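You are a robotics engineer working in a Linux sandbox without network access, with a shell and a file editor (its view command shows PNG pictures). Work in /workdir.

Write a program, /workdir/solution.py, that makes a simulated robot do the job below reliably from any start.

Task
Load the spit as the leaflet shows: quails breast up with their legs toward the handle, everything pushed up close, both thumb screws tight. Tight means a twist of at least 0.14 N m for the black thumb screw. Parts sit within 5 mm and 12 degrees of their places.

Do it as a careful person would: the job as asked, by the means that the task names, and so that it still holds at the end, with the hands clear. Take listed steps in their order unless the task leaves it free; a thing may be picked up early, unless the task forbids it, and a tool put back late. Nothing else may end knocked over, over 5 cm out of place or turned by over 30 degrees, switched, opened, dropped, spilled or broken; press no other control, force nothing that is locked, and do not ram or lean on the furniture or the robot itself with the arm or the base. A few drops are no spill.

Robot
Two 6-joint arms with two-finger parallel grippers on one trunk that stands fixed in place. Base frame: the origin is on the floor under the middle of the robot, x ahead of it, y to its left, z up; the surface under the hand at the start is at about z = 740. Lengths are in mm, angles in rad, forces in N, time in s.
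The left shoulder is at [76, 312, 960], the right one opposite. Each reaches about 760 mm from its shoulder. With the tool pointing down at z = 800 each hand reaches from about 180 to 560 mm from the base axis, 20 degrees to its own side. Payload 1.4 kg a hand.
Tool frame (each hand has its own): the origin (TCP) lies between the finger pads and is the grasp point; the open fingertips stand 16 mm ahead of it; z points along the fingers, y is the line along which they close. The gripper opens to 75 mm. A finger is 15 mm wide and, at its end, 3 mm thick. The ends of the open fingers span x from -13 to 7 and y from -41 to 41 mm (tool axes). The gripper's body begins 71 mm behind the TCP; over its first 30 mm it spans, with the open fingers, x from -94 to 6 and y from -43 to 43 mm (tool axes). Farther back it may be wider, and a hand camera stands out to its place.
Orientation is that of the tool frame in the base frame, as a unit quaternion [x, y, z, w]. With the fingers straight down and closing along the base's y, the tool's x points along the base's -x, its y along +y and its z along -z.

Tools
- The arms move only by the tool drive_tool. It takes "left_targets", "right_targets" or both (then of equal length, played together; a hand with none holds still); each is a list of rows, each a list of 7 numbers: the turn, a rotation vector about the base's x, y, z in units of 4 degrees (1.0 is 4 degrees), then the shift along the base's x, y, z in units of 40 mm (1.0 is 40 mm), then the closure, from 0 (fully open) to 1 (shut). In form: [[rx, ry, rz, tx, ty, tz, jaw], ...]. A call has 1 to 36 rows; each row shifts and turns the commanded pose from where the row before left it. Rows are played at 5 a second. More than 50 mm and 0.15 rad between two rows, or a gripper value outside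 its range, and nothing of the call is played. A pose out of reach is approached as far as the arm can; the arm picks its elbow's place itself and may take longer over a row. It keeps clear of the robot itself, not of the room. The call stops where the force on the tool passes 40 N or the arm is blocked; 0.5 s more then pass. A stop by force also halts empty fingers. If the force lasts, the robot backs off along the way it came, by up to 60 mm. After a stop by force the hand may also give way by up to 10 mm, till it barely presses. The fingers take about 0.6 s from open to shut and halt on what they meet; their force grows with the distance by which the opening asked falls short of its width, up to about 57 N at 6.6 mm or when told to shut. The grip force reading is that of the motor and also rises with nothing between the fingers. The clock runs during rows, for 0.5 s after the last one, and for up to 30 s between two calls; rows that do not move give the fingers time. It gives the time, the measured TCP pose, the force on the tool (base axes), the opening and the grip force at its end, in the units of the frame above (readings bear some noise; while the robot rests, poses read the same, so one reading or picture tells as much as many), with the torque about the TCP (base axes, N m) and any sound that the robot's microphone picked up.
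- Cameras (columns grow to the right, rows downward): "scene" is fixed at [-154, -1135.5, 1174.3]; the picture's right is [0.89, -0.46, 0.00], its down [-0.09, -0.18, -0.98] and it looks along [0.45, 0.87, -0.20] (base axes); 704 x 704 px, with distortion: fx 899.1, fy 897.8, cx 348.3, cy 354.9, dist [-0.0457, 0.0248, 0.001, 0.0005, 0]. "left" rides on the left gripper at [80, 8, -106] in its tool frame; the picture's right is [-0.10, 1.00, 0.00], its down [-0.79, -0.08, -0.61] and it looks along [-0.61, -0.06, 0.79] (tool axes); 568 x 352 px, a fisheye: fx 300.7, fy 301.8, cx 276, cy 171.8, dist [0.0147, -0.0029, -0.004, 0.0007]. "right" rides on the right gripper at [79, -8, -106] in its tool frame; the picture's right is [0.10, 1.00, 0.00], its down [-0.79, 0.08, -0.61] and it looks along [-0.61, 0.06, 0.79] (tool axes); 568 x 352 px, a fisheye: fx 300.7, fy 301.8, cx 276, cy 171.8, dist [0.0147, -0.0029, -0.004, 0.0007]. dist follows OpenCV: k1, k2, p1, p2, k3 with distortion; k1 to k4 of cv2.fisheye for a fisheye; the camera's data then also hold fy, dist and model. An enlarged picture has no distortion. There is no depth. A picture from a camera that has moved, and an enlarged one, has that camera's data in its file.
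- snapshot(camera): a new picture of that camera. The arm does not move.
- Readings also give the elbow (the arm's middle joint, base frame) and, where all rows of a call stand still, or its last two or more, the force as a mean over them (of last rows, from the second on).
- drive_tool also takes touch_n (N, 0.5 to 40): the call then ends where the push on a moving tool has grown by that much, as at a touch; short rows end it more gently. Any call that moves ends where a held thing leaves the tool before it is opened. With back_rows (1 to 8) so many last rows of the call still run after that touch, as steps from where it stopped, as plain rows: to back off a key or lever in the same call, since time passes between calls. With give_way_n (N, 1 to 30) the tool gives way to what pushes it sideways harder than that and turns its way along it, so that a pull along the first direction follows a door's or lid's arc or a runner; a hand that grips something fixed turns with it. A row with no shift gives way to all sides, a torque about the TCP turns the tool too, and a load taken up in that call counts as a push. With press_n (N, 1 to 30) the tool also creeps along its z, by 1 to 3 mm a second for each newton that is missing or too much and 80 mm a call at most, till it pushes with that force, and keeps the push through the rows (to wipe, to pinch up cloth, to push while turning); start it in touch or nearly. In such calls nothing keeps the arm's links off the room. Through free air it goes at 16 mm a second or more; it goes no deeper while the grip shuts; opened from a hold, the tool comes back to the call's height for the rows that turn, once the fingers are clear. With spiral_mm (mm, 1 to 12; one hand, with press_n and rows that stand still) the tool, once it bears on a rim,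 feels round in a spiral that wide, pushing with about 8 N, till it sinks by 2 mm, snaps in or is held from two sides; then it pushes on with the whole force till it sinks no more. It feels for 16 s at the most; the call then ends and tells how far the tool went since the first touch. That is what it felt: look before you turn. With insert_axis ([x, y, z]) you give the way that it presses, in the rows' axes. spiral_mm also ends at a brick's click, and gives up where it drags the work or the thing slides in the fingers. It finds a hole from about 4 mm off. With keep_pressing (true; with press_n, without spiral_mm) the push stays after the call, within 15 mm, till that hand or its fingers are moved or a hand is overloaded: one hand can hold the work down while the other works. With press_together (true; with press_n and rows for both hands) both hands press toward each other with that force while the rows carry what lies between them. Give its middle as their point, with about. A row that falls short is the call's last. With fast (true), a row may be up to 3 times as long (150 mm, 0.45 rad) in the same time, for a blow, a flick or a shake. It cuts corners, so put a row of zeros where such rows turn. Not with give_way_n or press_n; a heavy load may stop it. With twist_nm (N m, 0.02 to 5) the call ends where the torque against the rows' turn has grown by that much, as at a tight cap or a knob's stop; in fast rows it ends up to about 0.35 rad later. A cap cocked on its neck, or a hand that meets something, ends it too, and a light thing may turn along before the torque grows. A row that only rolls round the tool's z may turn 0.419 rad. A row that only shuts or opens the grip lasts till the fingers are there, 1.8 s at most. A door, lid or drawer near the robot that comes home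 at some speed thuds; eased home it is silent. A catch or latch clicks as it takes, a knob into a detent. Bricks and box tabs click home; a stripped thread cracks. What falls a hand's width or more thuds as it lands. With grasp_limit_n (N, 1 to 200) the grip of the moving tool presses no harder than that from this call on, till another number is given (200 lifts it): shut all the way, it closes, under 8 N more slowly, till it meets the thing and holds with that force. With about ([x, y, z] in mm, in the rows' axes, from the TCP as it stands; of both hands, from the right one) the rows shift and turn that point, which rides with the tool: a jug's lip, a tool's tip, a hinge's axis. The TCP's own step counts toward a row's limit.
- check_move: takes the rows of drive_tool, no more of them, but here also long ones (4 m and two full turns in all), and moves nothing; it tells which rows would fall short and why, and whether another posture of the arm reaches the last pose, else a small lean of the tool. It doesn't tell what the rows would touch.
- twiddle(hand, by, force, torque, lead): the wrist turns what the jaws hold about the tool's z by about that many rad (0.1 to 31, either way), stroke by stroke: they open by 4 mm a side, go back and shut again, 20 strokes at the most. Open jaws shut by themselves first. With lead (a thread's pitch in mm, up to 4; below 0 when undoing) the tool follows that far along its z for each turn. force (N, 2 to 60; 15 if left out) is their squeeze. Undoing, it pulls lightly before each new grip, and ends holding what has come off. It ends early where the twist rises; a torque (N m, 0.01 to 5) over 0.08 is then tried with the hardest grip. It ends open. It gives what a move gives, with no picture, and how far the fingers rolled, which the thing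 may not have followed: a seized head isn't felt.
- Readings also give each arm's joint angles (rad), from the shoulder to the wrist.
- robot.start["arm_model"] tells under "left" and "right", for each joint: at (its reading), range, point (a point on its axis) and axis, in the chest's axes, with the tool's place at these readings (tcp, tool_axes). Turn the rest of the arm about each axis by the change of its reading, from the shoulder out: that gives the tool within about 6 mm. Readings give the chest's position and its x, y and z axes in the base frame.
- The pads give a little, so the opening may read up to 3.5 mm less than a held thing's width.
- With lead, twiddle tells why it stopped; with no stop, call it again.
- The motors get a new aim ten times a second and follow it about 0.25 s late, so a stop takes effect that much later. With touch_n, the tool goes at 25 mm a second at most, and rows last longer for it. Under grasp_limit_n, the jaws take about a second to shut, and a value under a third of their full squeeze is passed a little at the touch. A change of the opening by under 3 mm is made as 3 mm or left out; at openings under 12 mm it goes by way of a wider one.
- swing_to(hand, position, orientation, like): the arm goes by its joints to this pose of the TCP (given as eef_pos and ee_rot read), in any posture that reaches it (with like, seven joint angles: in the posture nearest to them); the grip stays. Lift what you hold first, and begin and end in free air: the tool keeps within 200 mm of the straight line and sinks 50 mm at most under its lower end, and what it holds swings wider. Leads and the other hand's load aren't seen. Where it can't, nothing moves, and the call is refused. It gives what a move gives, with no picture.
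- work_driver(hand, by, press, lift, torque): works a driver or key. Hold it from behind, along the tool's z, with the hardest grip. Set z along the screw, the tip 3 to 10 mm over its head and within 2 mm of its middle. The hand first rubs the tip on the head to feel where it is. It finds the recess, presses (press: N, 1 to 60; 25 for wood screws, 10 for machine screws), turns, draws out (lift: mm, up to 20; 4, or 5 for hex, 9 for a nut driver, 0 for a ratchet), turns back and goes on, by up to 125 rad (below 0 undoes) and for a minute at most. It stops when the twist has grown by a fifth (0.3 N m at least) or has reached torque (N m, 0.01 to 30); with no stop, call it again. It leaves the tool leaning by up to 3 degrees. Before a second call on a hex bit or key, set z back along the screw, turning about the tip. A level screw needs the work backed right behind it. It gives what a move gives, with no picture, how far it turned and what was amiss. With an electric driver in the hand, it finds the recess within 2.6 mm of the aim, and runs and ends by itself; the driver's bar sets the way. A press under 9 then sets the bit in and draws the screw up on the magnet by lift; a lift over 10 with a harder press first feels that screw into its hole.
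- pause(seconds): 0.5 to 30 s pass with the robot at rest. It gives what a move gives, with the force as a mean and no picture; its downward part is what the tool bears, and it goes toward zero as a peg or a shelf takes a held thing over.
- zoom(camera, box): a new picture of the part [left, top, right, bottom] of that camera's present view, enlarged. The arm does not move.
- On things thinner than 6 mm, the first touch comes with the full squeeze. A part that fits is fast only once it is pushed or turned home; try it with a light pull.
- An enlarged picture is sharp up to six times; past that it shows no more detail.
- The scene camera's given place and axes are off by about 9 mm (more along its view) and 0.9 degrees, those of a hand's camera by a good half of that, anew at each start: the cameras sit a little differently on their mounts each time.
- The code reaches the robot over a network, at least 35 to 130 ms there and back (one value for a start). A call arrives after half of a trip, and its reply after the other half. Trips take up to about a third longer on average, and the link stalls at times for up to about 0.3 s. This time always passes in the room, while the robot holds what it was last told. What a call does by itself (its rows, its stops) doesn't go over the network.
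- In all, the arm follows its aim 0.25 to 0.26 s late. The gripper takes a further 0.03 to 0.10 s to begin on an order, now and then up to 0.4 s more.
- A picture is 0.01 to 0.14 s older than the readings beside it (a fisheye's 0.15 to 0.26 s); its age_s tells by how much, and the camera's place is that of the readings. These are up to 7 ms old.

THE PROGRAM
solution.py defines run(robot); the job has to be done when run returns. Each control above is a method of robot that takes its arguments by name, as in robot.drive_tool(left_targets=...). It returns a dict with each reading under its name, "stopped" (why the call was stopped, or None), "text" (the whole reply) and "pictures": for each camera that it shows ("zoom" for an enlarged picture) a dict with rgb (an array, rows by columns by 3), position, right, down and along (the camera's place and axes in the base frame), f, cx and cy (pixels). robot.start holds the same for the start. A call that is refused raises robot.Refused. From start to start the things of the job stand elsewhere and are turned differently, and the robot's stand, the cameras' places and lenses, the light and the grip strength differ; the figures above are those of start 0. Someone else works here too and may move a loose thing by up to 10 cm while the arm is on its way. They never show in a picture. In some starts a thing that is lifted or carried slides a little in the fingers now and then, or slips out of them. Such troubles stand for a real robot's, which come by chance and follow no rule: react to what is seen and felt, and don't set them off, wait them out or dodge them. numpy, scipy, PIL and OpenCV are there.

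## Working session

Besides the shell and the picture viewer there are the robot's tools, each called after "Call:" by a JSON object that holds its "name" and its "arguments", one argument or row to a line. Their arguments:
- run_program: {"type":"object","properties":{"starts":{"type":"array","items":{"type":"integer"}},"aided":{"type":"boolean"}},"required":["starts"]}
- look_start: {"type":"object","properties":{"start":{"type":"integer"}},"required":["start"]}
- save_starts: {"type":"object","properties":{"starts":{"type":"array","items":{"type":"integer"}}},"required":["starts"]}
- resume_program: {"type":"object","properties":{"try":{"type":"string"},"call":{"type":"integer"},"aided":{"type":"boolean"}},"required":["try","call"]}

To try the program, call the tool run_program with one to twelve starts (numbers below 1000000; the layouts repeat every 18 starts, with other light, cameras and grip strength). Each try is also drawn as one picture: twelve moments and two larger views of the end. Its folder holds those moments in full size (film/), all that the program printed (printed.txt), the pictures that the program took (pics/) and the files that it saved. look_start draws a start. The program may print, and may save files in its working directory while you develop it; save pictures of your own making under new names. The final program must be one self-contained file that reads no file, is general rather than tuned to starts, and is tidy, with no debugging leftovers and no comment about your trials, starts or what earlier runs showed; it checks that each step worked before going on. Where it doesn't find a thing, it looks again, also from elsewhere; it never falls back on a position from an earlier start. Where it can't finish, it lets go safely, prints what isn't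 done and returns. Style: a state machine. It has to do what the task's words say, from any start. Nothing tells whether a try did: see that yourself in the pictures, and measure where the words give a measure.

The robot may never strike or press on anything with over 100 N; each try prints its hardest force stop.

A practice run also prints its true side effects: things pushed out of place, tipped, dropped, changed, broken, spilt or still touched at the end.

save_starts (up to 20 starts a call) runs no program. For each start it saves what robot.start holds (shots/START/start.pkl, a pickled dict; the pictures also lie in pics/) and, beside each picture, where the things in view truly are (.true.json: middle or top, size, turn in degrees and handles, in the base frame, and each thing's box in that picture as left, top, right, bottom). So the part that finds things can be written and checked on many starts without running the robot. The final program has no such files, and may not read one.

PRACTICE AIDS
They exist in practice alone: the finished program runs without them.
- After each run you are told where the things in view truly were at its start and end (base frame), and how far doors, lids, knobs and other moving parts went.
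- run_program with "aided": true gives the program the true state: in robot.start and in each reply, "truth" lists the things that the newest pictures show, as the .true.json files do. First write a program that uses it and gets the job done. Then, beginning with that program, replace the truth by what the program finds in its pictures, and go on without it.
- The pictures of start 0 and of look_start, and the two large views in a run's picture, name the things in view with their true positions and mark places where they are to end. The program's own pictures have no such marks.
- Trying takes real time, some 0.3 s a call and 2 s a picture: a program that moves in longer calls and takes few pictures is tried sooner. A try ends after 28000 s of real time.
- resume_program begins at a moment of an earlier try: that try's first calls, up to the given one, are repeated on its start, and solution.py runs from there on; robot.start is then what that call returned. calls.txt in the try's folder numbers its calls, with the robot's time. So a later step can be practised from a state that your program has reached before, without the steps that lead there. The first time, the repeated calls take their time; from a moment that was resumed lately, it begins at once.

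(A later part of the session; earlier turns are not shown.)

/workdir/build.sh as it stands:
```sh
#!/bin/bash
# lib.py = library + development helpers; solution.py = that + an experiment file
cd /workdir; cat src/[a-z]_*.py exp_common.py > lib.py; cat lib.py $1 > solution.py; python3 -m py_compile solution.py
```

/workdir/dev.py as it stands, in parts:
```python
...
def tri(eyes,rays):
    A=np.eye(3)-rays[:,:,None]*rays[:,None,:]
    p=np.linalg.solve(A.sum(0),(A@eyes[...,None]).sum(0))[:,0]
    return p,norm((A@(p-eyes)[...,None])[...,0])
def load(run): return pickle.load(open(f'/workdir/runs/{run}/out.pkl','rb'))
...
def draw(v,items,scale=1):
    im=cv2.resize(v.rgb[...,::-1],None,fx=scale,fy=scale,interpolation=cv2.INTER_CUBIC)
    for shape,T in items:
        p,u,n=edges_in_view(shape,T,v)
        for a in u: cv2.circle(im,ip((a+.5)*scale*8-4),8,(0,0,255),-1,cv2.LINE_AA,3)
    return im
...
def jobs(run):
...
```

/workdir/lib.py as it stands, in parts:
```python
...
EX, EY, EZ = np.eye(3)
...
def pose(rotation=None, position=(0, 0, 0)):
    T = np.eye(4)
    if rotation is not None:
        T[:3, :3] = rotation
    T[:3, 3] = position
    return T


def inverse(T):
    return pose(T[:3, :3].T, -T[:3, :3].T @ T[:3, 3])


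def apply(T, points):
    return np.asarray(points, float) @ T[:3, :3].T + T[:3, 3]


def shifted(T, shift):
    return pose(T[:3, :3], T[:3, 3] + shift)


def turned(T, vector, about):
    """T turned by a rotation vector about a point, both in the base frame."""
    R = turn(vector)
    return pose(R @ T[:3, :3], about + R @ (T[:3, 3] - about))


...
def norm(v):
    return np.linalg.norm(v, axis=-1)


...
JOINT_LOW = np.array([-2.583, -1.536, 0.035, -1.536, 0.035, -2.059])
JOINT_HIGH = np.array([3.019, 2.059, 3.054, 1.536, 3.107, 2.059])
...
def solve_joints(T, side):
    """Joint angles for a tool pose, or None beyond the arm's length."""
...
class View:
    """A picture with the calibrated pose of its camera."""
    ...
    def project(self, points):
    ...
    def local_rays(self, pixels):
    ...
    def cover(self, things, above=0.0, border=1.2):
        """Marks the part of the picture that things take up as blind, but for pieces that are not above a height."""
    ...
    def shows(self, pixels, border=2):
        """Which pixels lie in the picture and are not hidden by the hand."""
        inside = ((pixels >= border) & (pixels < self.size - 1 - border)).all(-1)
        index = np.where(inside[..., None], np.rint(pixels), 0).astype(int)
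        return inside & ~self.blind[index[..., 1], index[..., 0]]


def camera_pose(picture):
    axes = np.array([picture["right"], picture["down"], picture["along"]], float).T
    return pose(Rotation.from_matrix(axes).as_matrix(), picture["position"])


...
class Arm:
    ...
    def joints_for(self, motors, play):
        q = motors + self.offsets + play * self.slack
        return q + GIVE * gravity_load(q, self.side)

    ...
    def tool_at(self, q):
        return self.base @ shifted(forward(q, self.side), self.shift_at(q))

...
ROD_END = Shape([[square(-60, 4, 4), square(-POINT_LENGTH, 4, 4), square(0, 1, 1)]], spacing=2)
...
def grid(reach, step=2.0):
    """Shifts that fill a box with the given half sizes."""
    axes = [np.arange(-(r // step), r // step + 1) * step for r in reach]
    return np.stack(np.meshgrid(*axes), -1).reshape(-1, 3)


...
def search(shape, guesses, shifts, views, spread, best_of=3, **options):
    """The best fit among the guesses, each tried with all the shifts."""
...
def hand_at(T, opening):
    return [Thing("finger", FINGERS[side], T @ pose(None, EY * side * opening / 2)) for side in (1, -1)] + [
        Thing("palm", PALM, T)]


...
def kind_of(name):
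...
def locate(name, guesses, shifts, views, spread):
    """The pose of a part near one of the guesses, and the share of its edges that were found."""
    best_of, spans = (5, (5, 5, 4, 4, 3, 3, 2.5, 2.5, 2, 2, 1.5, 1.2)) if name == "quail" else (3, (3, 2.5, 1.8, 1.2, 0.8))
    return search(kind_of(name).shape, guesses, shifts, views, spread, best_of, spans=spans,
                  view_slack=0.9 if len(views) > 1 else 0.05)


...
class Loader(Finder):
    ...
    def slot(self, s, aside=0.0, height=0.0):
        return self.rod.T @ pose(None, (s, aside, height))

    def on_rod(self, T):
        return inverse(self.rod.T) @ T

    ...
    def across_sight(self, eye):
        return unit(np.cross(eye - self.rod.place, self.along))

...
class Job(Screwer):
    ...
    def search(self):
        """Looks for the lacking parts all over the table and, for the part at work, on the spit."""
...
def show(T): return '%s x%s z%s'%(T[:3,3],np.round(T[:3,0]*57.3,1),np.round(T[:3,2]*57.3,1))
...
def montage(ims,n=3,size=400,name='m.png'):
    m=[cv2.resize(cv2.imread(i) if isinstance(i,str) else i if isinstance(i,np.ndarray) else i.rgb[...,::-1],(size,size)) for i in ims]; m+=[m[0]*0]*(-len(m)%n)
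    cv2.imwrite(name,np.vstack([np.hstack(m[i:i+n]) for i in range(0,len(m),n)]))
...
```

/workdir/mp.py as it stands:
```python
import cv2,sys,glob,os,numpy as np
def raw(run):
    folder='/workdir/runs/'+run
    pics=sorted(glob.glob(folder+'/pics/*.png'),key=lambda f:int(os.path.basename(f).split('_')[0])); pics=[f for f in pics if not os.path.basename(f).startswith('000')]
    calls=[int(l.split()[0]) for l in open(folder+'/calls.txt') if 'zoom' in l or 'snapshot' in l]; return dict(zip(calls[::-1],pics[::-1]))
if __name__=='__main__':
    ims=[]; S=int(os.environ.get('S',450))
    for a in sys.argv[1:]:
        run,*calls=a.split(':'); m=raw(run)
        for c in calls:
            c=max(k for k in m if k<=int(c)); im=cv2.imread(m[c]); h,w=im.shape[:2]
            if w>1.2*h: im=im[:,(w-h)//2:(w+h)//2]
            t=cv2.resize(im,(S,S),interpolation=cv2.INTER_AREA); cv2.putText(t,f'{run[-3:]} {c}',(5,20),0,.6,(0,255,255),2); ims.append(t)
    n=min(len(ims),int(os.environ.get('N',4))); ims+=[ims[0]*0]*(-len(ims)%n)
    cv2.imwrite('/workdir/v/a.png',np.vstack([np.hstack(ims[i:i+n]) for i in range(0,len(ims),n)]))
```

```bash
cd /workdir && cat src/i_hands.py; sed -n 260,400p src/b_robot.py
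```

```text
# ---------------------------------------------------------------------------
# Handling parts
# ---------------------------------------------------------------------------
class Hands:
    """Taking, checking and putting down parts. upset: for each kind of part, how oddly it may lie."""

    def __init__(self, robot):
        self.arms = left, right = Arm(robot, "left", 1), Arm(robot, "right", -1)
        left.partner, right.partner = right, left
        self.world = World()
        self.upset = collections.Counter(["screw"])

    def use(self, arm, opening=None):
        """Gets the other arm out of the way and sets the fingers, at a place where they have room for it."""
        if norm(arm.partner.q - PARKED) > 0.2:
            self.world.beside(arm).travel(arm.partner, PARKED)
        if opening is not None and abs(opening - arm.opening) > 1:
            if any(self.world.arm_gap(arm, arm.q, 2.0, width) < 2 for width in np.linspace(arm.width, opening, 4)[1:]):
                self.world.travel(arm, READY)
            arm.set_fingers(opening, grasp_limit_n=20)

    def nearest_arm(self, point):
        return self.arms[0 if point[1] > 0 else 1]

    def go(self, arm, tool):
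        q = arm.reach(tool, 0.04)
        if q is None:
            raise Trouble("the %s arm does not reach where it has to go" % arm.name)
        self.world.travel(arm, q)

    def close_views(self, point, size, count, target=(), arm=None, wishes=None):
        """Enlarged views of a point from several sides."""
        arm, views = arm or self.nearest_arm(point), []
        self.use(arm, FULL_OPENING)
        for wish in wishes or [None] * count:
            lines = [unit(point - view.eye) for view in views]
            self.world.travel(arm, self.world.viewpoint(arm, point, target, lines, wish=wish))
            views.append(arm.zoom(point, size))
        return views

    def views_of(self, thing, count):
        views = self.close_views(thing.place, view_size(thing), count, [thing])
        return self.world.screen(views, thing.place, view_size(thing) / 2, [thing])

    def observe(self, thing, count=2):
        """Measures a part that lies on the table."""
        name, views, toppled = thing.name, self.views_of(thing, count), is_toppled(thing)
        T, found = locate_lying(name, swung(thing.T, EZ, (0, -0.12, 0.12, -0.25, 0.25)), grid([12, 12, 6]), views, toppled)
        if found < kind_of(name).sure + 0.1:
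            found, T = max((found, T), fit_at_spot(name, np.r_[thing.place[:2], TABLE], views, 1),
                           key=lambda result: result[0])
        if name == "quail" or (name == "handle" and wrong_way_round(T, views)):
            other = locate_lying(name, swung(T @ HALF_TURN, EZ, (0, -0.12, 0.12)), grid([16, 16, 4]), views, toppled)
            T, found = other if name == "handle" or other[1] > found + 0.06 else (T, found)
        if found < kind_of(name).sure:
            raise Missing("the %s is not where it was" % name)
        if name == "end fork":
            T = true_way_up(T, views)
        error = T[2, 3] - settled(name, T)[2, 3]
        sight = np.mean([unit(T[:3, 3] - view.eye) for view in views], 0)  # A false height comes of a false distance.
        thing.put(shifted(T, 0.6 * error * sight / max(-sight[2], 0.5) * (abs(error) < 8 and name not in ("quail", "screw"))))
        if can_roll(thing):
            self.check_bore(thing, views)

    def check_bore(self, thing, views):
        """The outside of a handle or a bearing does not tell how its square bore lies; a look into its end does."""
        fits = bore_fits(thing, views)
        if np.max(fits, initial=0) < 0.5:
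            with contextlib.suppress(Trouble):
                mouth = max(mouths_of(thing), key=lambda T: T[0, 0])
                fits += bore_fits(thing, self.close_views(mouth[:3, 3], 70, 1, [thing], wishes=[unit(mouth[:3, 0] - 0.7 * EZ)]))
        if sum(other - same for same, other in fits) > 0.2:
            thing.put(thing.T @ rolled(np.pi / 4))

    def last_look(self, arm, thing):
        """The pose of a part as seen by the hand that is about to touch it, if that hand can see it."""
        view, = self.world.screen([arm.zoom(thing.place, view_size(thing))], thing.place, 50, [thing])
        whole, _ = thing.shape.outline(apply(inverse(thing.T), view.eye))
        if len(edges_in_view(thing.shape, thing.T, view)[0]) < 0.2 * len(whole):
            return thing.T
        sight = unit(thing.place - view.eye)
        level = unit(np.cross(sight, EZ))
        other = np.cross(level, sight) * [2.2, 2.2, 1]  # The part's height is known better than its place.
        shifts = grid([7, 7, 0], 1.0) @ [level, other / (other @ np.cross(level, sight)), sight]
        T, found = locate(thing.name, swung(thing.T, EZ, (0, -0.08, 0.08)), shifts, [view], (0.03, 0.03, 0.05, 1.5, 1.5, 1.2))
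        if found < 0.85 * kind_of(thing.name).sure:
            self.world.bad_poses.append(backed(arm.tool, -APPROACH))
            raise Missing("the %s is not where it was" % thing.name)
        return T

    def take(self, arm, thing, option, look=True):
        """Shuts the fingers on a part, after a last look at it from close by."""
        self.use(arm, min(option.width + option.spare, FULL_OPENING))
        self.go(arm, backed(thing.T @ option.T, APPROACH))
        T = self.last_look(arm, thing) if look else thing.T
        goal = T @ option.T
        arm.glide(backed(goal, 12))
        arm.settle(backed(goal, 12), 1.8, 2, [goal[:3, 2]])
        arm.glide(goal, 5)
        if arm.settle(goal, 1.2, 3) > 3 and arm.settle(goal, 2.0, 3) > 4:
            raise self.world.failure(goal, "the fingers do not get round the %s" % thing.name)
        grasp, slack = inverse(T) @ arm.tool, 10.5 if thing.name == "quail" else 2.5
        arm.set_fingers(0, grasp_limit_n=kind_of(thing.name).squeeze)
        if not max(option.width - slack - option.give, 1.2) < arm.width < option.width + slack:
            raise self.world.failure(goal, "the fingers did not get hold of the %s" % thing.name)
        arm.held, arm.grasp, arm.held_width, arm.taken_at = thing, grasp, arm.width, None

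    def lift(self, arm, thing, option):
        """Takes a part and raises it, or draws it out where there is no room above."""
        self.take(arm, thing, option)
        back = -APPROACH * arm.tool[:3, 2]

        def room(shift):
            pieces = [piece for share in (0.5, 1) for piece in hand_at(shifted(arm.tool, share * shift), arm.width)]
            return self.world.gap(pieces + [Thing("", thing.shape, shifted(arm.held_pose, shift))], (thing,), 4.0)

        arm.taken_at = arm.tool, max((24 * EZ, 14 * EZ + back / 2, back), key=room)
        arm.withdraw(arm.taken_at[1])

    def drag(self, arm, thing, tool, shift):
        """Draws a part along the table under the tips of the shut fingers."""
        tips, push = apply(tool, 16 * EZ), np.r_[0, 0, 0, -3 * EZ]
        self.use(arm, 0)
        self.go(arm, shifted(tool, 6 * EZ))
        above = shifted(tool, apply(self.last_look(arm, thing) @ inverse(thing.T), tips) - tips + 6 * EZ)
        if arm.settle(above, 1.5, 4) > 5:
            raise self.world.failure(tool, "the fingers do not get over the %s" % thing.name)
        if arm.slide(above, -EZ, 14.5, 2.0, 5) > 13:
            raise self.world.failure(tool, "the fingers do not touch the %s" % thing.name)
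        start = arm.tool
        arm.follow([arm.q], load=push)
        arm.glide(shifted(start, shift), 8, load=push)
        thing.put(dragged(thing, difference(arm.tool, start)[3:] * [1, 1, 0]))
        arm.follow([arm.q], load=np.zeros(6))
        arm.withdraw(10 * EZ)

    def view_of_hold(self, arm, centre=(0, 0, 0)):
        """An enlarged view of the held part, round a point in its frame."""
        thing, place = arm.held, apply(arm.held_pose, centre)
        return self.world.screen([arm.zoom(place, view_size(thing) + 25)], place, 50, [thing, *self.world.named("rod")])[0]

    def check_hold(self, arm, centre=(0, 0, 0)):
        """Measures how the held part sits in the fingers; returns the view."""
        view, name = self.view_of_hold(arm, centre), arm.held.name
        tool, soft, sure = arm.tool, name == "quail", kind_of(name).sure
        tips, spread = apply(tool, (0, 0, 8)), (0.05, 0.06, 0.08, 3, 3, 3) if soft else (0.05, 0.05, 0.05, 1.5, 1.5, 1.5)

        def slipped(slides, pitches, yaws, shifts):
            guesses = [shifted(T, slide * tool[:3, 2]) for pitched in swung(arm.held_pose, tool[:3, 1], pitches, tips)
                       for T in swung(pitched, tool[:3, 2], yaws, tips) for slide in slides]
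            return locate(name, guesses, shifts @ tool[:3, :3].T, [view], spread)

        if soft:
            little = (0, 5), (0,), (0, -0.1, 0.1, -0.2, 0.2), grid([5, 6, 0], 1.0)
            much = (2, 10, 18), (0, -0.15, 0.15, -0.3, 0.3), (0, -0.15, 0.15), grid([12, 5, 0], 1.5)
        else:
            little, much = ((0,), (0,), (0,), grid([2, 0, 2], 1.0)), ((0,), np.arange(-4, 5) * 0.1, (0,), grid([9, 3, 6], 1.5))
        T, found = slipped(*little)
        if found < sure + 0.11:
            wider = slipped(*much)
            T, found = wider if wider[1] > found + 0.07 else (T, found)
        if found < (1.1 if soft else 0.6) * sure:
            raise Trouble("the %s does not sit in the fingers as it should" % name)
        nearer = 0.03 * soft * (view.eye - T[:3, 3])  # From close by a quail looks a little smaller than its model.
        arm.grasp = inverse(shifted(T, nearer)) @ tool
        return view

    def let_go(self, arm, spare):
        """Opens the fingers, at first only so far that the part settles between them, and draws the hand back."""
        thing, width = arm.held, arm.width
        arm.relax()
        thing.put(arm.held_pose)
        arm.held = None
        if spare > 10:
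            arm.set_fingers(width + 4.5)
        arm.set_fingers(min(width + spare, FULL_OPENING))
        arm.withdraw(-35 * arm.tool[:3, 2])

    def put_down(self, arm, tool, way_out=22 * EZ, doubt=0.0):
        """Brings the hand to about a pose, against way_out, until its load touches the table; then lets go."""
        thing, out = arm.held, unit(way_out)
        tool = shifted(tool, max(TABLE - 3 - apply(tool @ inverse(arm.grasp), thing.shape.corners)[:, 2].min(), 0) * EZ)
        self.go(arm, shifted(tool, way_out))
        start = shifted(tool, (7 + doubt) * out)
        arm.glide(start)
        arm.settle(start, 2.0, 1)
        arm.slide(start, -out, 9 + doubt, 1.0, 5)
        self.let_go(arm, 10)
        thing.put(settled(thing.name, thing.T))
        return rows

    def learn_lag(self, before):
        """Notes how far each joint stays behind its aim after a move in free air."""
        step = self.motors - before
        self.recent_lag *= np.exp(-norm(step))
        surprise = np.clip(self.aim - self.motors - self.lag_at(self.q, self.way) - self.recent_lag, -0.02, 0.02)
        moved = step * self.way > 0.001
        stuck = ~moved & (surprise * self.way > -0.002) & (self.way != 0)
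        self.own_lag += 0.08 * surprise * moved * [self.way > 0, self.way < 0]
        self.recent_lag += 0.6 * surprise * moved + (surprise + 0.0005 * self.way) * stuck
        self.own_lag, self.recent_lag = np.clip(self.own_lag, -0.012, 0.012), np.clip(self.recent_lag, -0.022, 0.022)
        self.taut = np.where(moved | stuck, self.way, self.taut)

    # -- paths
    def joint_path(self, goal, start=None):
        start = self.q if start is None else start
        marks = [forward(start + (goal - start) * s, self.side) for s in np.linspace(0, 1, 5)]
        steps = np.array([difference(b, a) for a, b in zip(marks, marks[1:])])
        rows = max(norm(steps[:, :3]).sum() / 0.12, norm(steps[:, 3:]).sum() / 39, np.abs(goal - start).max() / 0.15)
        return [start + (goal - start) * s for s in eased(rows)]

    def straight_path(self, goal, step=12.0, start=None):
        start = self.tool if start is None else start
        d = difference(goal, start)
        rows = max(norm(d[3:]) / step, norm(d[:3]) * 200 / step)
        path = [self.reach(between(start, goal, s), 0.02) for s in eased(rows)]
        path = list(itertools.dropwhile(lambda q: q is None, path))
        if not path or any(q is None for q in path):
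            raise Trouble("a straight move leaves the reach of the %s arm" % self.name)
        return path

    # -- moves
    def follow(self, path, load=None, opening=None, **options):
        opening = self.opening if opening is None else opening
        before = self.motors
        aims = self.aims_along(path, load)
        drive({self: self.rows_to(aims + aims[-1:], itertools.repeat(opening))}, **options)
        if load is None and not self.stopped:
            self.learn_lag(before)
        if self.held and self.stopped:
            self.read(self.robot.pause(seconds=1.0) | {"stopped": self.stopped})
        if self.held and self.width < 0.6 * self.held_width:
            thing, self.held = self.held, None
            thing.put(self.held_pose)
            raise Missing("the %s has slipped out of the %s hand" % (thing.name, self.name))

    def settle(self, goal, tolerance=1.0, tries=6, loose=()):
        """Works the tool onto a pose, moving as few joints as will do, since each one sticks and slips.

        Along the directions in loose the place matters little. Returns the miss that is left."""
        weights = np.diag([90.0, 90.0, 90.0, 1.0, 1.0, 1.0])
        for direction in loose:
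            weights[3:, 3:] -= 0.75 * np.outer(direction, direction)
        for attempt in range(tries + 1):
            miss = weights @ difference(goal, self.tool)
            if norm(miss) < tolerance or attempt == tries:
                return norm(miss)
            q, options = self.q, []
            effects = weights @ jacobian(q, self.side)
            for chosen in itertools.product((0, 1), repeat=6):
                step = np.linalg.lstsq(effects * chosen, miss, rcond=1e-6)[0]
                step /= max(1, np.abs(step).max() / 0.09, -step[2] / max(q[2] - ELBOW_BEND - 0.22, 1e-3))
                scatter = np.where(np.sign(step) == self.taut, 0.0018, 0.003) + np.maximum(0.004 - np.abs(step), 0)
                options.append((norm(miss - effects @ step) ** 2 + ((effects * chosen * scatter) ** 2).sum(), step))
            self.follow([q + min(options[1:], key=lambda option: option[0])[1]])

    def glide(self, goal, step=12.0, **options):
        self.follow(self.straight_path(goal, step), **options)

    def slide(self, start, direction, distance, limit, step=10.0, free=0.0):
        """Moves the tool along a line from the pose start, pushing with at most limit N. Returns how far it got.

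        Up to the distance free nothing is expected in the way."""
        force, stuck = 0.0, False
        done = (self.tool[:3, 3] - start[:3, 3]) @ direction
        while done < distance - 1.2:
            ahead = min(done + (3 if stuck else np.clip(free - done, step, 70 if self.held else 40)), distance)
            unloaded = ahead <= free and force < 1 and not self.held
            self.follow(self.straight_path(shifted(start, ahead * direction), np.clip((ahead - done) / 3, 5, 20)),
                        load=None if unloaded else np.r_[0, 0, 0, force * direction])
            before, done = done, (self.tool[:3, 3] - start[:3, 3]) @ direction
            stuck = done - before < 0.3 * (ahead - before)
            if not self.in_step:
                self.regain_aim()
                break
            if stuck and force >= limit:
                break
            force = np.clip(force + (0.5 * limit if stuck else 0.15 * (ahead - done)), 0, limit)
        if force > 1:
            self.follow([self.q], load=np.zeros(6))
        return done

    def relax(self):
        """Takes the strain out of the joints, so that the hand stays put when it lets go."""
        self.strain, self.taut = np.zeros(6), np.zeros(6)
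        drive({self: self.rows_to([self.motors + self.lag_at(self.q, np.zeros(6))], [self.opening])})

    def glide_toward(self, goal, step=8.0, **options):
        """Moves the tool as far toward a pose as the arm can reach."""
        for share in np.linspace(1, 0.1, 10):
            if self.reach(between(self.tool, goal, share), 0.03) is not None:
                return self.glide(between(self.tool, goal, share), step, **options)

    def withdraw(self, shift):
        self.glide_toward(shifted(self.tool, shift))

    def set_fingers(self, opening, **options):
        drive({self: self.rows_to([self.aim], [opening])}, **options)


def eased(rows):
    """Shares of a way, one for each row, that start and end gently."""
    count = int(np.ceil(rows)) + (2 if rows > 2 else 0)
    speed = np.minimum(1, np.minimum(np.arange(1, count + 1), np.arange(count, 0, -1) - 0.4) / 2.2)
    return np.cumsum(speed) / speed.sum() if count > 1 else np.ones(1)


def drive(rows_of, **options):
    """Plays rows for one arm or both. A stop of one resets the aim of both."""
    count = max(map(len, rows_of.values()))
    padded = {arm: rows + [[0.0] * 6 + rows[-1][6:]] * (count - len(rows)) for arm, rows in rows_of.items()}
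    robot = next(iter(rows_of)).robot
    for first in range(0, count, 36):
        reply = robot.drive_tool(**{arm.name + "_targets": rows[first:first + 36] for arm, rows in padded.items()},
                                 **options)
        for arm in rows_of:
            arm.read(reply)
            arm.calls += 1
        if reply["stopped"] or any("out of reach" in key for key in reply):
            for either in (arm, arm.partner):
                either.read(reply)
                either.lose_aim(reply["stopped"] or "out of reach")
            break
    return reply
```

```bash
cd /workdir && ./build.sh exp9.py >/dev/null; cat > t80.py <<'E'
from dev import *
import json,glob
from mp import raw
J=jobs('058_start117'); print(sorted(J))
j140,_=J[140]; j,_=J[160]
print('rod before gauge',show(j140.rod.T),'end',apply(j140.rod.T,448*EX)); print('after',show(j.rod.T),j.slot(j.length)[:3,3])
def view_of(run,c,arm):
    f=raw(run)[c]; p=json.load(open(f[:-4]+'.json')); p['rgb']=cv2.imread(f)[...,::-1].copy()
    tool=camera_pose(p)@inverse(arm.nominal_mount); m=solve_joints(tool,arm.side)
    T=arm.tool_at(arm.joints_for(m,np.zeros(6))); v=View(p,T@arm.mount); v.cover(hand_at(T,75)); return v
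if __name__=='__main__':
  ims=[]
  for run,cs in(('057_start117',(152,155,158)),('058_start117',(153,156,159))):
    vs=[view_of(run,c,j.arms[1]) for c in cs]
    # where the run aimed
    eyes=np.array([v.eye for v in vs]); rays=np.array([v.T[:3,:3]@v.local_rays(v.size/2) for v in vs]); print('aimed',tri(eyes,rays), 'rays',rays*57)
    for d in [(0,0,0),(1,0,0),(0,0,1),(0,1,1),(0,0,5),(0,0,-5),(0,0,9),(0,0,-9),(0,0,13),(0,0,-13)]:
        g=shifted(j140.rod.T@pose(None,448*EX),np.array(d,float))
        T,f=search(ROD_END,[g],grid([26,14,8]),vs,(0.02,0.01,0.03,8,8,8)); print(run,d,T[:3,3],'%.2f'%f)
        if d==(0,0,0): ims+=[draw(v,[(ROD_END,T)]) for v in vs]
  montage(ims,3,500,'v/a.png')
E
timeout 200 python t80.py
```

```text
[140, 160, 176, 190, 227, 242, 257, 294, 310, 325, 341, 354, 370, 383, 400, 414, 437, 451]
rod before gauge [536.8 140.9 819.3] x[  0.1 -57.3  -0.3] z[ 0.2 -0.3 57.3] end [ 537.7 -307.1  817.2]
after [535.6 140.5 820. ] x[ -0.  -57.3   0.1] z[ 0.   0.1 57.3] [ 535.6 -305.4  820.7]
aimed (array([ 536.1, -291.9,  817.5]), array([0.3, 0.6, 0.5])) rays [[ 28.2  17.6 -46.3]
 [-11.6   2.4 -55.7]
 [ 20.  -29.9 -44.2]]
057_start117 (0, 0, 0) [ 535.7 -304.3  822.1] 0.84
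057_start117 (1, 0, 0) [ 535.7 -304.3  822.1] 0.84
057_start117 (0, 0, 1) [ 535.7 -304.3  822.1] 0.84
057_start117 (0, 1, 1) [ 535.7 -304.3  822.1] 0.84
057_start117 (0, 0, 5) [ 535.7 -304.3  822.1] 0.84
057_start117 (0, 0, -5) [ 535.7 -304.3  822.1] 0.84
057_start117 (0, 0, 9) [ 535.7 -304.3  822.1] 0.84
057_start117 (0, 0, -9) [ 542.1 -300.8  810.1] 0.47
057_start117 (0, 0, 13) [ 535.7 -304.3  822.1] 0.84
057_start117 (0, 0, -13) [ 531.7 -305.1  805.9] 0.39
aimed (array([ 537.3, -292.9,  815.1]), array([2. , 1.2, 1.9])) rays [[ 33.4  10.6 -44.9]
 [-11.    2.5 -55.9]
 [ 20.3 -29.9 -44.1]]
058_start117 (0, 0, 0) [ 535.7 -304.4  821.8] 0.82
058_start117 (1, 0, 0) [ 535.7 -304.4  821.8] 0.81
058_start117 (0, 0, 1) [ 535.7 -304.3  821.8] 0.82
058_start117 (0, 1, 1) [ 535.7 -304.4  821.8] 0.81
058_start117 (0, 0, 5) [ 535.7 -304.4  821.8] 0.81
058_start117 (0, 0, -5) [ 535.7 -304.3  821.8] 0.82
058_start117 (0, 0, 9) [ 535.7 -304.3  821.8] 0.82
058_start117 (0, 0, -9) [ 541.2 -302.7  812.8] 0.52
058_start117 (0, 0, 13) [ 535.7 -304.4  821.8] 0.81
058_start117 (0, 0, -13) [ 541.2 -302.7  812.8] 0.52
```

```bash
cd /workdir && sed -n 255,300p runs/057_start117/calls.txt | tr '\n' ';'; cat runs/057_start117/printed.txt | head -20; cat > t81.py <<'E'
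from t80 import *
ims=[]
m=raw('057_start117')
for run,c in [('057_start117',c) for c in sorted(m) if 255<c<300 or 350<c<390]+[('058_start117',441)]:
    v=view_of(run,c,j.arms[1])
    g=j.slot(j.length)
    if not v.shows(v.project(apply(g,[(-20,0,0)])))[0]: continue
    v.blind[:]=False
    ac=j.across_sight(v.eye); sight=np.cross(j.along,ac)
    T,f=search(ROD_END,[g],grid([6,14,0],1.)@np.array([j.along,ac,sight]),[v],(.02,.02,.02,6,6,6),view_slack=.05)
    tool=v.T@inverse(j.arms[1].mount)
    B,fb=locate('bearing',[j.slot(j.length+21)],grid([6,14,10],1.5)@np.array([j.along,ac,sight]),[v],(.05,.05,.05,6,6,6))
    print(run,c,'rod off across %.1f along %.1f depth %.1f'%tuple(np.array([ac,j.along,sight])@(T[:3,3]-g[:3,3])),'%.2f'%f,'bearing',np.array([ac,j.along,sight])@(B[:3,3]-g[:3,3]),'%.2f'%fb,'tool',show(j.on_rod(tool)))
    ims.append(draw(v,[(ROD_END,g),(kind_of('bearing').shape,B)]))
montage(ims[:6]+ims[-1:],4,450,'v/a.png')
E
timeout 200 python t81.py
```

```text
255 463.3 s drive_tool;256 464.8 s drive_tool;257 466.6 s drive_tool;258 467.6 s pause;259 467.6 s zoom;260 473.1 s drive_tool;261 474.1 s drive_tool;262 475.1 s pause;263 475.2 s zoom;264 476.4 s drive_tool;265 477.3 s drive_tool;266 478.3 s drive_tool;267 479.2 s drive_tool;268 480.2 s drive_tool;269 481.9 s drive_tool;270 483.7 s drive_tool;271 484.6 s drive_tool;272 485.6 s drive_tool;273 486.5 s drive_tool;274 488.3 s drive_tool;275 489.2 s drive_tool;276 490.2 s drive_tool;277 491.1 s drive_tool;278 492.2 s pause;279 492.2 s zoom;280 493.2 s drive_tool;281 494.2 s drive_tool;282 495.1 s drive_tool;283 496.9 s drive_tool;284 498.0 s drive_tool;285 499.8 s drive_tool;286 500.7 s drive_tool;287 502.5 s drive_tool;288 503.4 s drive_tool;289 504.6 s drive_tool;290 505.5 s drive_tool;291 506.5 s drive_tool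;292 507.5 s pause;293 507.6 s zoom;294 508.6 s drive_tool;295 509.5 s drive_tool;296 511.3 s drive_tool;297 513.0 s drive_tool;298 514.0 s drive_tool;299 515.7 s drive_tool;300 516.7 s drive_tool;Trouble in state clear: the double fork is not where it was
Trouble in state mount: the bearing does not go onto the rod
Trouble in state mount: the bearing does not go onto the rod
Trouble in state mount: the bearing does not go onto the rod
Trouble in state mount: the bearing does not go onto the rod
Trouble in state mount: the bearing does not go onto the rod
Trouble in state mount: the bearing does not go onto the rod
Trouble in state mount: the bearing does not go onto the rod
Trouble in state mount: the bearing does not go onto the rod
Trouble in state mount: the bearing does not go onto the rod
Trouble in state mount: the bearing does not go onto the rod
Trouble in state mount: the bearing does not go onto the rod
Trouble in state mount: the bearing does not go onto the rod
Giving up: too many tries to recover
Not done: bearing, end fork, quail, double fork, quail, double fork, quail, end fork, handle, thumb screw, thumb screw
[140, 160, 176, 190, 227, 242, 257, 294, 310, 325, 341, 354, 370, 383, 400, 414, 437, 451]
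rod before gauge [536.8 140.9 819.3] x[  0.1 -57.3  -0.3] z[ 0.2 -0.3 57.3] end [ 537.7 -307.1  817.2]
after [535.6 140.5 820. ] x[ -0.  -57.3   0.1] z[ 0.   0.1 57.3] [ 535.6 -305.4  820.7]
057_start117 356 rod off across -1.5 along -0.8 depth 1.0 0.66 bearing [-15.8  14.9  -3.4] 0.83 tool [462.  -16.6  -4.4] x[ -1.1 -36.7 -44. ] z[ -3.   44.  -36.6]
```

View /workdir/v/a.png

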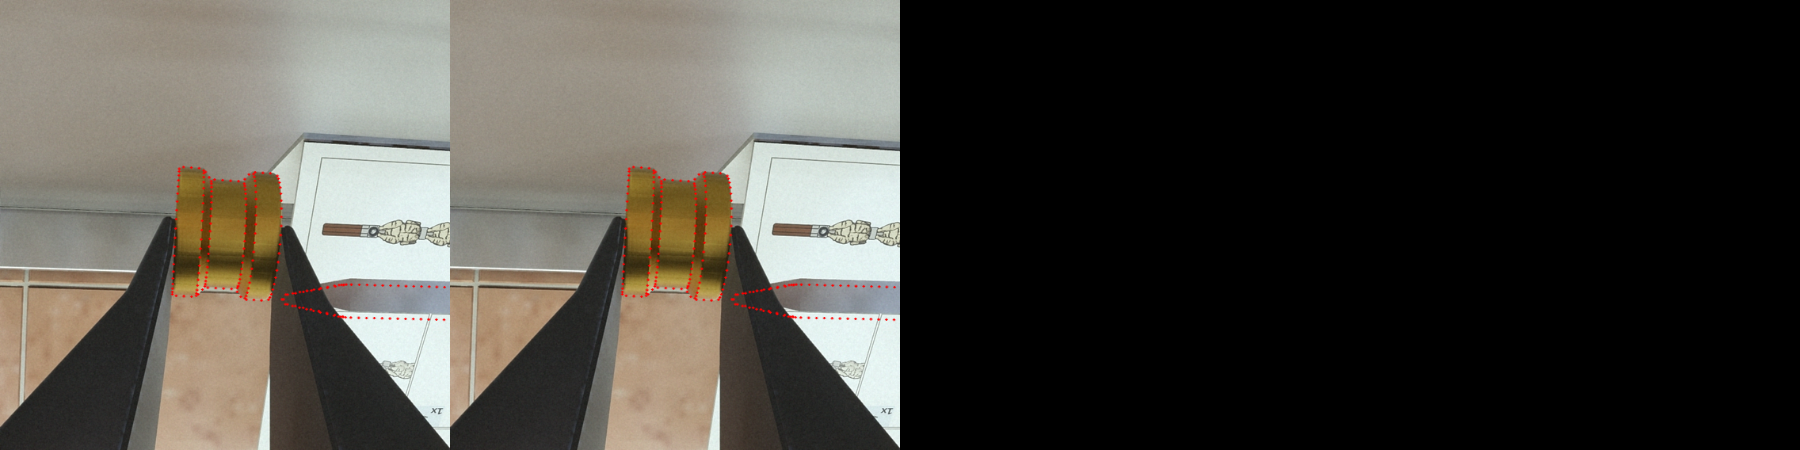

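```bash
cd /workdir && cat > t81.py <<'E'
from t80 import *
ims=[]
m=raw('057_start117')
for run,c in [('057_start117',c) for c in sorted(m) if 255<c<800]+[('058_start117',441)]:
    v=view_of(run,c,j.arms[1]) if True else 0
    g=j.slot(j.length); tool=v.T@inverse(j.arms[1].mount)
    if norm(tool[:3,3]-g[:3,3])>60: continue
    ac=j.across_sight(v.eye); sight=np.cross(j.along,ac)
    T,f=search(ROD_END,[g],grid([6,14,0],1.)@np.array([j.along,ac,sight]),[v],(.02,.02,.02,6,6,6),view_slack=.05)
    B,fb=locate('bearing',[j.slot(j.length+21)],grid([8,18,10],1.5)@np.array([j.along,ac,sight]),[v],(.05,.05,.05,6,6,6))
    p=json.load(open(raw(run)[c][:-4]+'.json')); mo=solve_joints(camera_pose(p)@inverse(j.arms[1].nominal_mount),-1)
    print(run[:3],c,'rod off %.1f %.1f %.1f'%tuple(np.array([ac,j.along,sight])@(T[:3,3]-g[:3,3])),'%.2f'%f,'bearing',j.on_rod(B)[:3,3],'%.2f'%fb,'in tool',apply(inverse(tool),B[:3,3]),'tool z',j.on_rod(tool)[:3,2]*57.3,'q',mo*57.3)
    ims.append(draw(v,[(ROD_END,g),(kind_of('bearing').shape,B)]))
print(JOINT_LOW*57.3,JOINT_HIGH*57.3)
montage(ims[:7]+ims[-1:],4,450,'v/a.png')
E
timeout 200 python t81.py
```

```text
[140, 160, 176, 190, 227, 242, 257, 294, 310, 325, 341, 354, 370, 383, 400, 414, 437, 451]
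rod before gauge [536.8 140.9 819.3] x[  0.1 -57.3  -0.3] z[ 0.2 -0.3 57.3] end [ 537.7 -307.1  817.2]
after [535.6 140.5 820. ] x[ -0.  -57.3   0.1] z[ 0.   0.1 57.3] [ 535.6 -305.4  820.7]
057 263 rod off 0.3 -1.2 -0.5 0.81 bearing [460.8   4.1 -13.1] 0.78 in tool [ 1.2  0.4 24.2] tool z [ -1.8  28.9 -49.5] q [-3.7 34.9 96.5 19.2 86.2 -2.6]
057 279 rod off -0.9 -2.1 0.7 0.87 bearing [461.9   5.  -10.3] 0.90 in tool [ 1.3  0.1 24.4] tool z [ -2.1  28.9 -49.4] q [-4.  34.7 96.  19.8 85.7 -2.4]
057 293 rod off 0.7 -2.0 -0.0 0.86 bearing [462.2   5.7 -10.2] 0.89 in tool [ 1.1  0.4 24.5] tool z [ -1.8  29.2 -49.3] q [-4.  34.6 96.5 19.2 86.  -2.3]Traceback (most recent call last):
  File "/workdir/t81.py", line 5, in <module>
    v=view_of(run,c,j.arms[1]) if True else 0
      ~~~~~~~^^^^^^^^^^^^^^^^^
  File "/workdir/t80.py", line 10, in view_of
    T=arm.tool_at(arm.joints_for(m,np.zeros(6))); v=View(p,T@arm.mount); v.cover(hand_at(T,75)); return v
                  ~~~~~~~~~~~~~~^^^^^^^^^^^^^^^
  File "/workdir/lib.py", line 297, in joints_for
    q = motors + self.offsets + play * self.slack
        ~~~~~~~^~~~~~~~~~~~~~
TypeError: unsupported operand type(s) for +: 'NoneType' and 'float'
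```

```bash
cd /workdir && for f in runs/*/log.txt; do g=$(grep "gauge fit" $f | awk '{printf "%s:%s ",$1,$4}'); [ -n "$g" ] && echo "$(dirname $f | cut -d/ -f2) $g $(grep '  rod \[' $f | cut -c8-100)"; done; cat > t82.py <<'E'
from t80 import *
vs=[view_of('057_start117',c,j.arms[1]) for c in (152,155,158)]
g=j140.rod.T@pose(None,448*EX)
rng=np.random.default_rng(0); bad=0
for k in range(20):
    G=turned(shifted(g,rng.normal(size=3)*2),rng.normal(size=3)*.006,g[:3,3])
    T,f=search(ROD_END,[G],grid([26,14,8]),vs,(0.02,0.01,0.03,8,8,8))
    t0=time.time(); T2,f2=search(ROD_END,[shifted(G,d) for d in grid([24,0,8],8)],grid([4,14,4]),vs,(0.02,0.01,0.03,8,8,8),6)
    print(T[:3,3],'%.2f'%f,T2[:3,3],'%.2f'%f2,'%.1fs'%(time.time()-t0))
E
timeout 200 python t82.py
```

```text
048_start1 147:0.52 157:0.83  rod [484.9 239.3 822.4] x[0.1 -57.3 -0.0] z[0.0 -0.0 57.3] 445.3979837030622
048_start10 139:0.49 149:0.81  rod [536.8 239.9 819.2] x[-0.2 -57.3 0.2] z[0.0 0.2 57.3] 446.5738831108083
048_start11 139:0.46 149:0.79  rod [535.8 289.2 820.0] x[0.0 -57.3 -0.0] z[0.0 -0.0 57.3] 444.1778916117132
048_start12 168:0.58 178:0.74  rod [636.5 340.1 819.6] x[0.2 -57.3 -0.0] z[0.0 -0.0 57.3] 446.2889867754956
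048_start13 205:0.35 214:0.48 224:0.82  rod [589.5 335.8 818.5] x[-0.2 -57.3 0.0] z[0.0 0.0 57.3] 446.7344362651283
048_start14 160:0.35 170:0.79  rod [590.9 239.5 818.7] x[-0.3 -57.3 -0.0] z[-0.0 -0.0 57.3] 445.8560210104355
048_start17 221:0.46 231:0.83  rod [586.2 189.3 818.9] x[-0.0 -57.3 0.2] z[0.0 0.2 57.3] 445.1568982848694
048_start2 157:0.41 168:0.82  rod [586.6 290.1 816.2] x[0.3 -57.3 0.2] z[-0.0 0.2 57.3] 444.6184004911473
048_start27 140:0.54 150:0.84  rod [535.7 141.0 820.3] x[0.0 -57.3 0.1] z[-0.0 0.1 57.3] 446.46690045336226
048_start6 149:0.42 159:0.83  rod [487.3 289.4 818.4] x[0.1 -57.3 0.3] z[-0.0 0.3 57.3] 444.8169343106151
049_start0 233:0.45 243:0.88  rod [534.3 342.4 818.3] x[0.1 -57.3 0.2] z[-0.0 0.2 57.3] 449.18319386214665
049_start1 138:0.45 148:0.83  rod [482.9 238.0 821.7] x[0.4 -57.3 0.1] z[-0.0 0.1 57.3] 444.4220170605454
049_start13 147:0.42 157:0.78  rod [589.7 342.6 821.4] x[-0.3 -57.3 -0.5] z[-0.0 -0.5 57.3] 451.0294819409674
049_start14 160:0.47 170:0.75  rod [591.2 239.6 822.0] x[-0.3 -57.3 -0.2] z[-0.0 -0.2 57.3] 444.9194507008237
049_start15 176:0.47 187:0.85  rod [485.7 340.8 820.0] x[-0.2 -57.3 0.0] z[0.0 0.0 57.3] 447.07219631554705
049_start17 151:0.45 161:0.79  rod [586.0 192.8 818.1] x[-0.1 -57.3 0.3] z[0.0 0.3 57.3] 447.8440769713526
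049_start3 138:0.56 148:0.79  rod [534.7 237.6 820.3] x[0.5 -57.3 -0.1] z[0.0 -0.1 57.3] 444.808315716076
049_start4 236:0.43 246:0.75  rod [485.9 390.8 822.8] x[-0.4 -57.3 -0.4] z[-0.0 -0.4 57.3] 445.81594415369693
049_start7 138:0.49 148:0.89  rod [535.3 338.0 821.4] x[-0.1 -57.3 -0.2] z[-0.0 -0.2 57.3] 444.038505344957
049_start8 138:0.38 148:0.72  rod [537.6 339.4 819.9] x[-0.2 -57.3 -0.0] z[-0.0 -0.0 57.3] 446.41796883059146
050_start20 140:0.44 150:0.76  rod [588.0 292.1 820.0] x[-0.0 -57.3 0.1] z[0.0 0.1 57.3] 445.2893965763831
050_start22 147:0.54 157:0.72  rod [486.2 390.2 821.4] x[-0.3 -57.3 -0.3] z[-0.0 -0.3 57.3] 446.50683962038914
050_start23 158:0.42 169:0.60  rod [536.7 237.1 821.6] x[0.5 -57.3 -0.2] z[0.0 -0.2 57.3] 444.87825113351823
050_start24 160:0.41 170:0.83  rod [485.1 289.6 819.5] x[0.3 -57.3 0.2] z[-0.0 0.2 57.3] 445.7069257093155
050_start26 157:0.51 167:0.84  rod [538.1 339.9 819.8] x[-0.4 -57.3 0.3] z[0.0 0.3 57.3] 447.13091874453
050_start28 148:0.51 158:0.75  rod [538.6 240.3 820.3] x[-0.5 -57.3 0.1] z[0.0 0.1 57.3] 446.6326066635181
050_start29 149:0.47 159:0.77  rod [535.6 290.6 820.0] x[0.1 -57.3 -0.2] z[0.0 -0.2 57.3] 445.255974842698
050_start30 158:0.46 168:0.71  rod [637.3 344.6 817.5] x[0.0 -57.3 0.2] z[-0.0 0.2 57.3] 450.80668794361304
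050_start31 147:0.38 157:0.75  rod [588.6 337.8 816.0] x[-0.4 -57.3 0.5] z[0.0 0.5 57.3] 445.76639660612295
050_start34 159:0.46 169:0.87  rod [536.7 289.3 821.2] x[-0.3 -57.3 -0.1] z[-0.0 -0.1 57.3] 445.80551058759863
050_start35 151:0.45 161:0.62  rod [585.9 189.9 820.2] x[0.1 -57.3 -0.1] z[0.0 -0.1 57.3] 445.94519398714993
050_start45 207:0.35 218:0.84  rod [534.3 139.4 822.0] x[0.2 -57.3 -0.1] z[0.0 -0.1 57.3] 445.62465088103494
054_start19 139:0.36 149:0.82  rod [484.5 238.9 819.9] x[0.2 -57.3 0.1] z[-0.0 0.1 57.3] 444.74536189323703
054_start21 197:0.38 207:0.84  rod [534.6 242.2 818.5] x[0.4 -57.3 0.2] z[-0.0 0.2 57.3] 449.12749933839336
054_start25 147:0.55 157:0.78  rod [535.6 338.4 819.6] x[-0.1 -57.3 -0.2] z[-0.0 -0.2 57.3] 443.8382160990049
054_start32 138:0.43 148:0.78  rod [588.2 237.4 825.5] x[-0.1 -57.3 -0.9] z[-0.0 -0.9 57.3] 443.297050222866
054_start33 188:0.41 198:0.83  rod [485.5 340.0 819.2] x[-0.1 -57.3 0.1] z[0.0 0.1 57.3] 446.3742206299865
054_start36 252:0.46 262:0.74  rod [534.0 340.0 820.1] x[0.1 -57.3 0.3] z[-0.0 0.3 57.3] 446.4180043440969
054_start41 158:0.45 168:0.81  rod [539.1 237.7 818.4] x[0.2 -57.3 0.4] z[-0.0 0.4 57.3] 447.7786960797959
054_start42 167:0.42 178:0.81  rod [485.8 289.0 819.7] x[0.3 -57.3 0.0] z[-0.0 0.0 57.3] 444.96856213499285
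054_start48 222:0.43 233:0.76  rod [637.7 343.0 815.7] x[-0.0 -57.3 0.4] z[0.0 0.4 57.3] 448.8829077202212
054_start49 247:0.43 257:0.82  rod [590.2 336.6 814.3] x[-0.4 -57.3 0.8] z[0.0 0.8 57.3] 446.96064349453087
054_start53 170:0.49 180:0.65  rod [586.3 189.9 818.4] x[0.1 -57.3 0.1] z[-0.0 0.1 57.3] 446.32187070551714
054_start63 150:0.46 160:0.83  rod [535.5 139.5 821.7] x[0.0 -57.3 -0.0] z[0.0 -0.0 57.3] 445.1274985160327
055_start38 140:0.34 149:0.47 159:0.79  rod [585.5 291.1 821.0] x[0.3 -57.3 -0.2] z[0.0 -0.2 57.3] 445.4262277767982
055_start40 149:0.49 159:0.83  rod [486.5 392.8 819.4] x[-0.3 -57.3 0.1] z[0.0 0.1 57.3] 449.46450242288716
055_start44 138:0.44 148:0.87  rod [538.6 341.3 820.1] x[-0.3 -57.3 0.0] z[0.0 0.0 57.3] 446.9179017109939
055_start47 138:0.46 148:0.85  rod [536.0 290.4 818.8] x[0.0 -57.3 0.1] z[-0.0 0.1 57.3] 445.3811302731699
055_start50 149:0.37 159:0.82  rod [588.3 238.4 823.6] x[0.0 -57.3 -0.6] z[0.0 -0.6 57.3] 442.71675545063505
055_start51 170:0.50 180:0.60  rod [485.8 342.6 819.0] x[0.0 -57.3 -0.1] z[0.0 -0.1 57.3] 448.3316086772844
055_start52 239:0.47 249:0.83  rod [536.9 291.3 817.9] x[-0.3 -57.3 0.3] z[0.0 0.3 57.3] 447.30965649041065
055_start54 186:0.45 196:0.83  rod [535.2 338.6 821.2] x[0.1 -57.3 -0.3] z[0.0 -0.3 57.3] 445.06376619773334
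055_start66 147:0.40 157:0.74  rod [636.4 339.7 818.3] x[0.2 -57.3 0.0] z[-0.0 0.0 57.3] 446.47302587834474
055_start67 138:0.48 148:0.75  rod [589.6 338.7 821.8] x[-0.4 -57.3 -0.2] z[-0.0 -0.2 57.3] 447.3091364566442
055_start71 207:0.39 217:0.83  rod [586.3 192.8 817.5] x[-0.2 -57.3 0.5] z[0.0 0.5 57.3] 447.6905875430059
055_start81 139:0.36 149:0.88  rod [537.2 143.6 817.2] x[-0.3 -57.3 0.4] z[0.0 0.4 57.3] 450.21675042473703
058_start117 149:0.52 159:0.82  rod [535.6 140.5 820.0] x[-0.0 -57.3 0.1] z[0.0 0.1 57.3] 445.9392511250319
058_start121 149:0.37 159:0.77  rod [589.5 337.8 816.9] x[-0.3 -57.3 0.4] z[0.0 0.4 57.3] 446.7561839639192
[140, 160, 176, 190, 227, 242, 257, 294, 310, 325, 341, 354, 370, 383, 400, 414, 437, 451]
rod before gauge [536.8 140.9 819.3] x[  0.1 -57.3  -0.3] z[ 0.2 -0.3 57.3] end [ 537.7 -307.1  817.2]
after [535.6 140.5 820. ] x[ -0.  -57.3   0.1] z[ 0.   0.1 57.3] [ 535.6 -305.4  820.7]
[ 535.7 -304.3  822.1] 0.84 [ 535.7 -304.3  822.1] 0.84 0.1s
[ 535.7 -304.4  822.2] 0.83 [ 535.7 -304.5  822.2] 0.83 0.1s
[ 535.7 -304.4  822.2] 0.83 [ 535.7 -304.3  822.1] 0.84 0.1s
[ 535.7 -304.3  822. ] 0.84 [ 535.7 -304.3  822. ] 0.84 0.1s
[ 535.6 -304.4  822.2] 0.83 [ 535.7 -304.4  822.2] 0.83 0.1s
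[ 535.7 -304.3  822. ] 0.84 [ 535.7 -304.3  822. ] 0.84 0.1s
[ 535.7 -304.3  822. ] 0.84 [ 535.7 -304.3  822. ] 0.84 0.1s
[ 535.7 -304.4  822.1] 0.84 [ 535.7 -304.3  822. ] 0.84 0.1s
[ 535.6 -304.6  822.3] 0.83 [ 535.7 -304.4  822.1] 0.83 0.1s
[ 535.7 -304.3  822.1] 0.84 [ 535.7 -304.3  822.1] 0.84 0.1s
[ 535.6 -304.4  822.2] 0.84 [ 535.6 -304.3  822.2] 0.84 0.1s
[ 535.6 -304.7  822.4] 0.82 [ 535.6 -304.6  822.3] 0.82 0.1s
[ 535.6 -304.5  822.3] 0.83 [ 535.6 -304.4  822.3] 0.83 0.1s
[ 535.7 -304.4  822.2] 0.83 [ 535.7 -304.4  822.2] 0.83 0.1s
[ 535.6 -304.3  822.1] 0.84 [ 535.7 -304.3  822. ] 0.84 0.1s
[ 535.6 -304.4  822.2] 0.83 [ 535.6 -304.4  822.2] 0.83 0.1s
[ 535.6 -304.6  822.2] 0.83 [ 535.6 -304.6  822.2] 0.83 0.1s
[ 535.6 -304.4  822.3] 0.83 [ 535.6 -304.4  822.3] 0.83 0.1s
[ 535.7 -304.3  822.1] 0.84 [ 535.7 -304.3  822.1] 0.84 0.1s
[ 535.6 -304.3  822.1] 0.84 [ 535.6 -304.3  822.1] 0.84 0.1s
```

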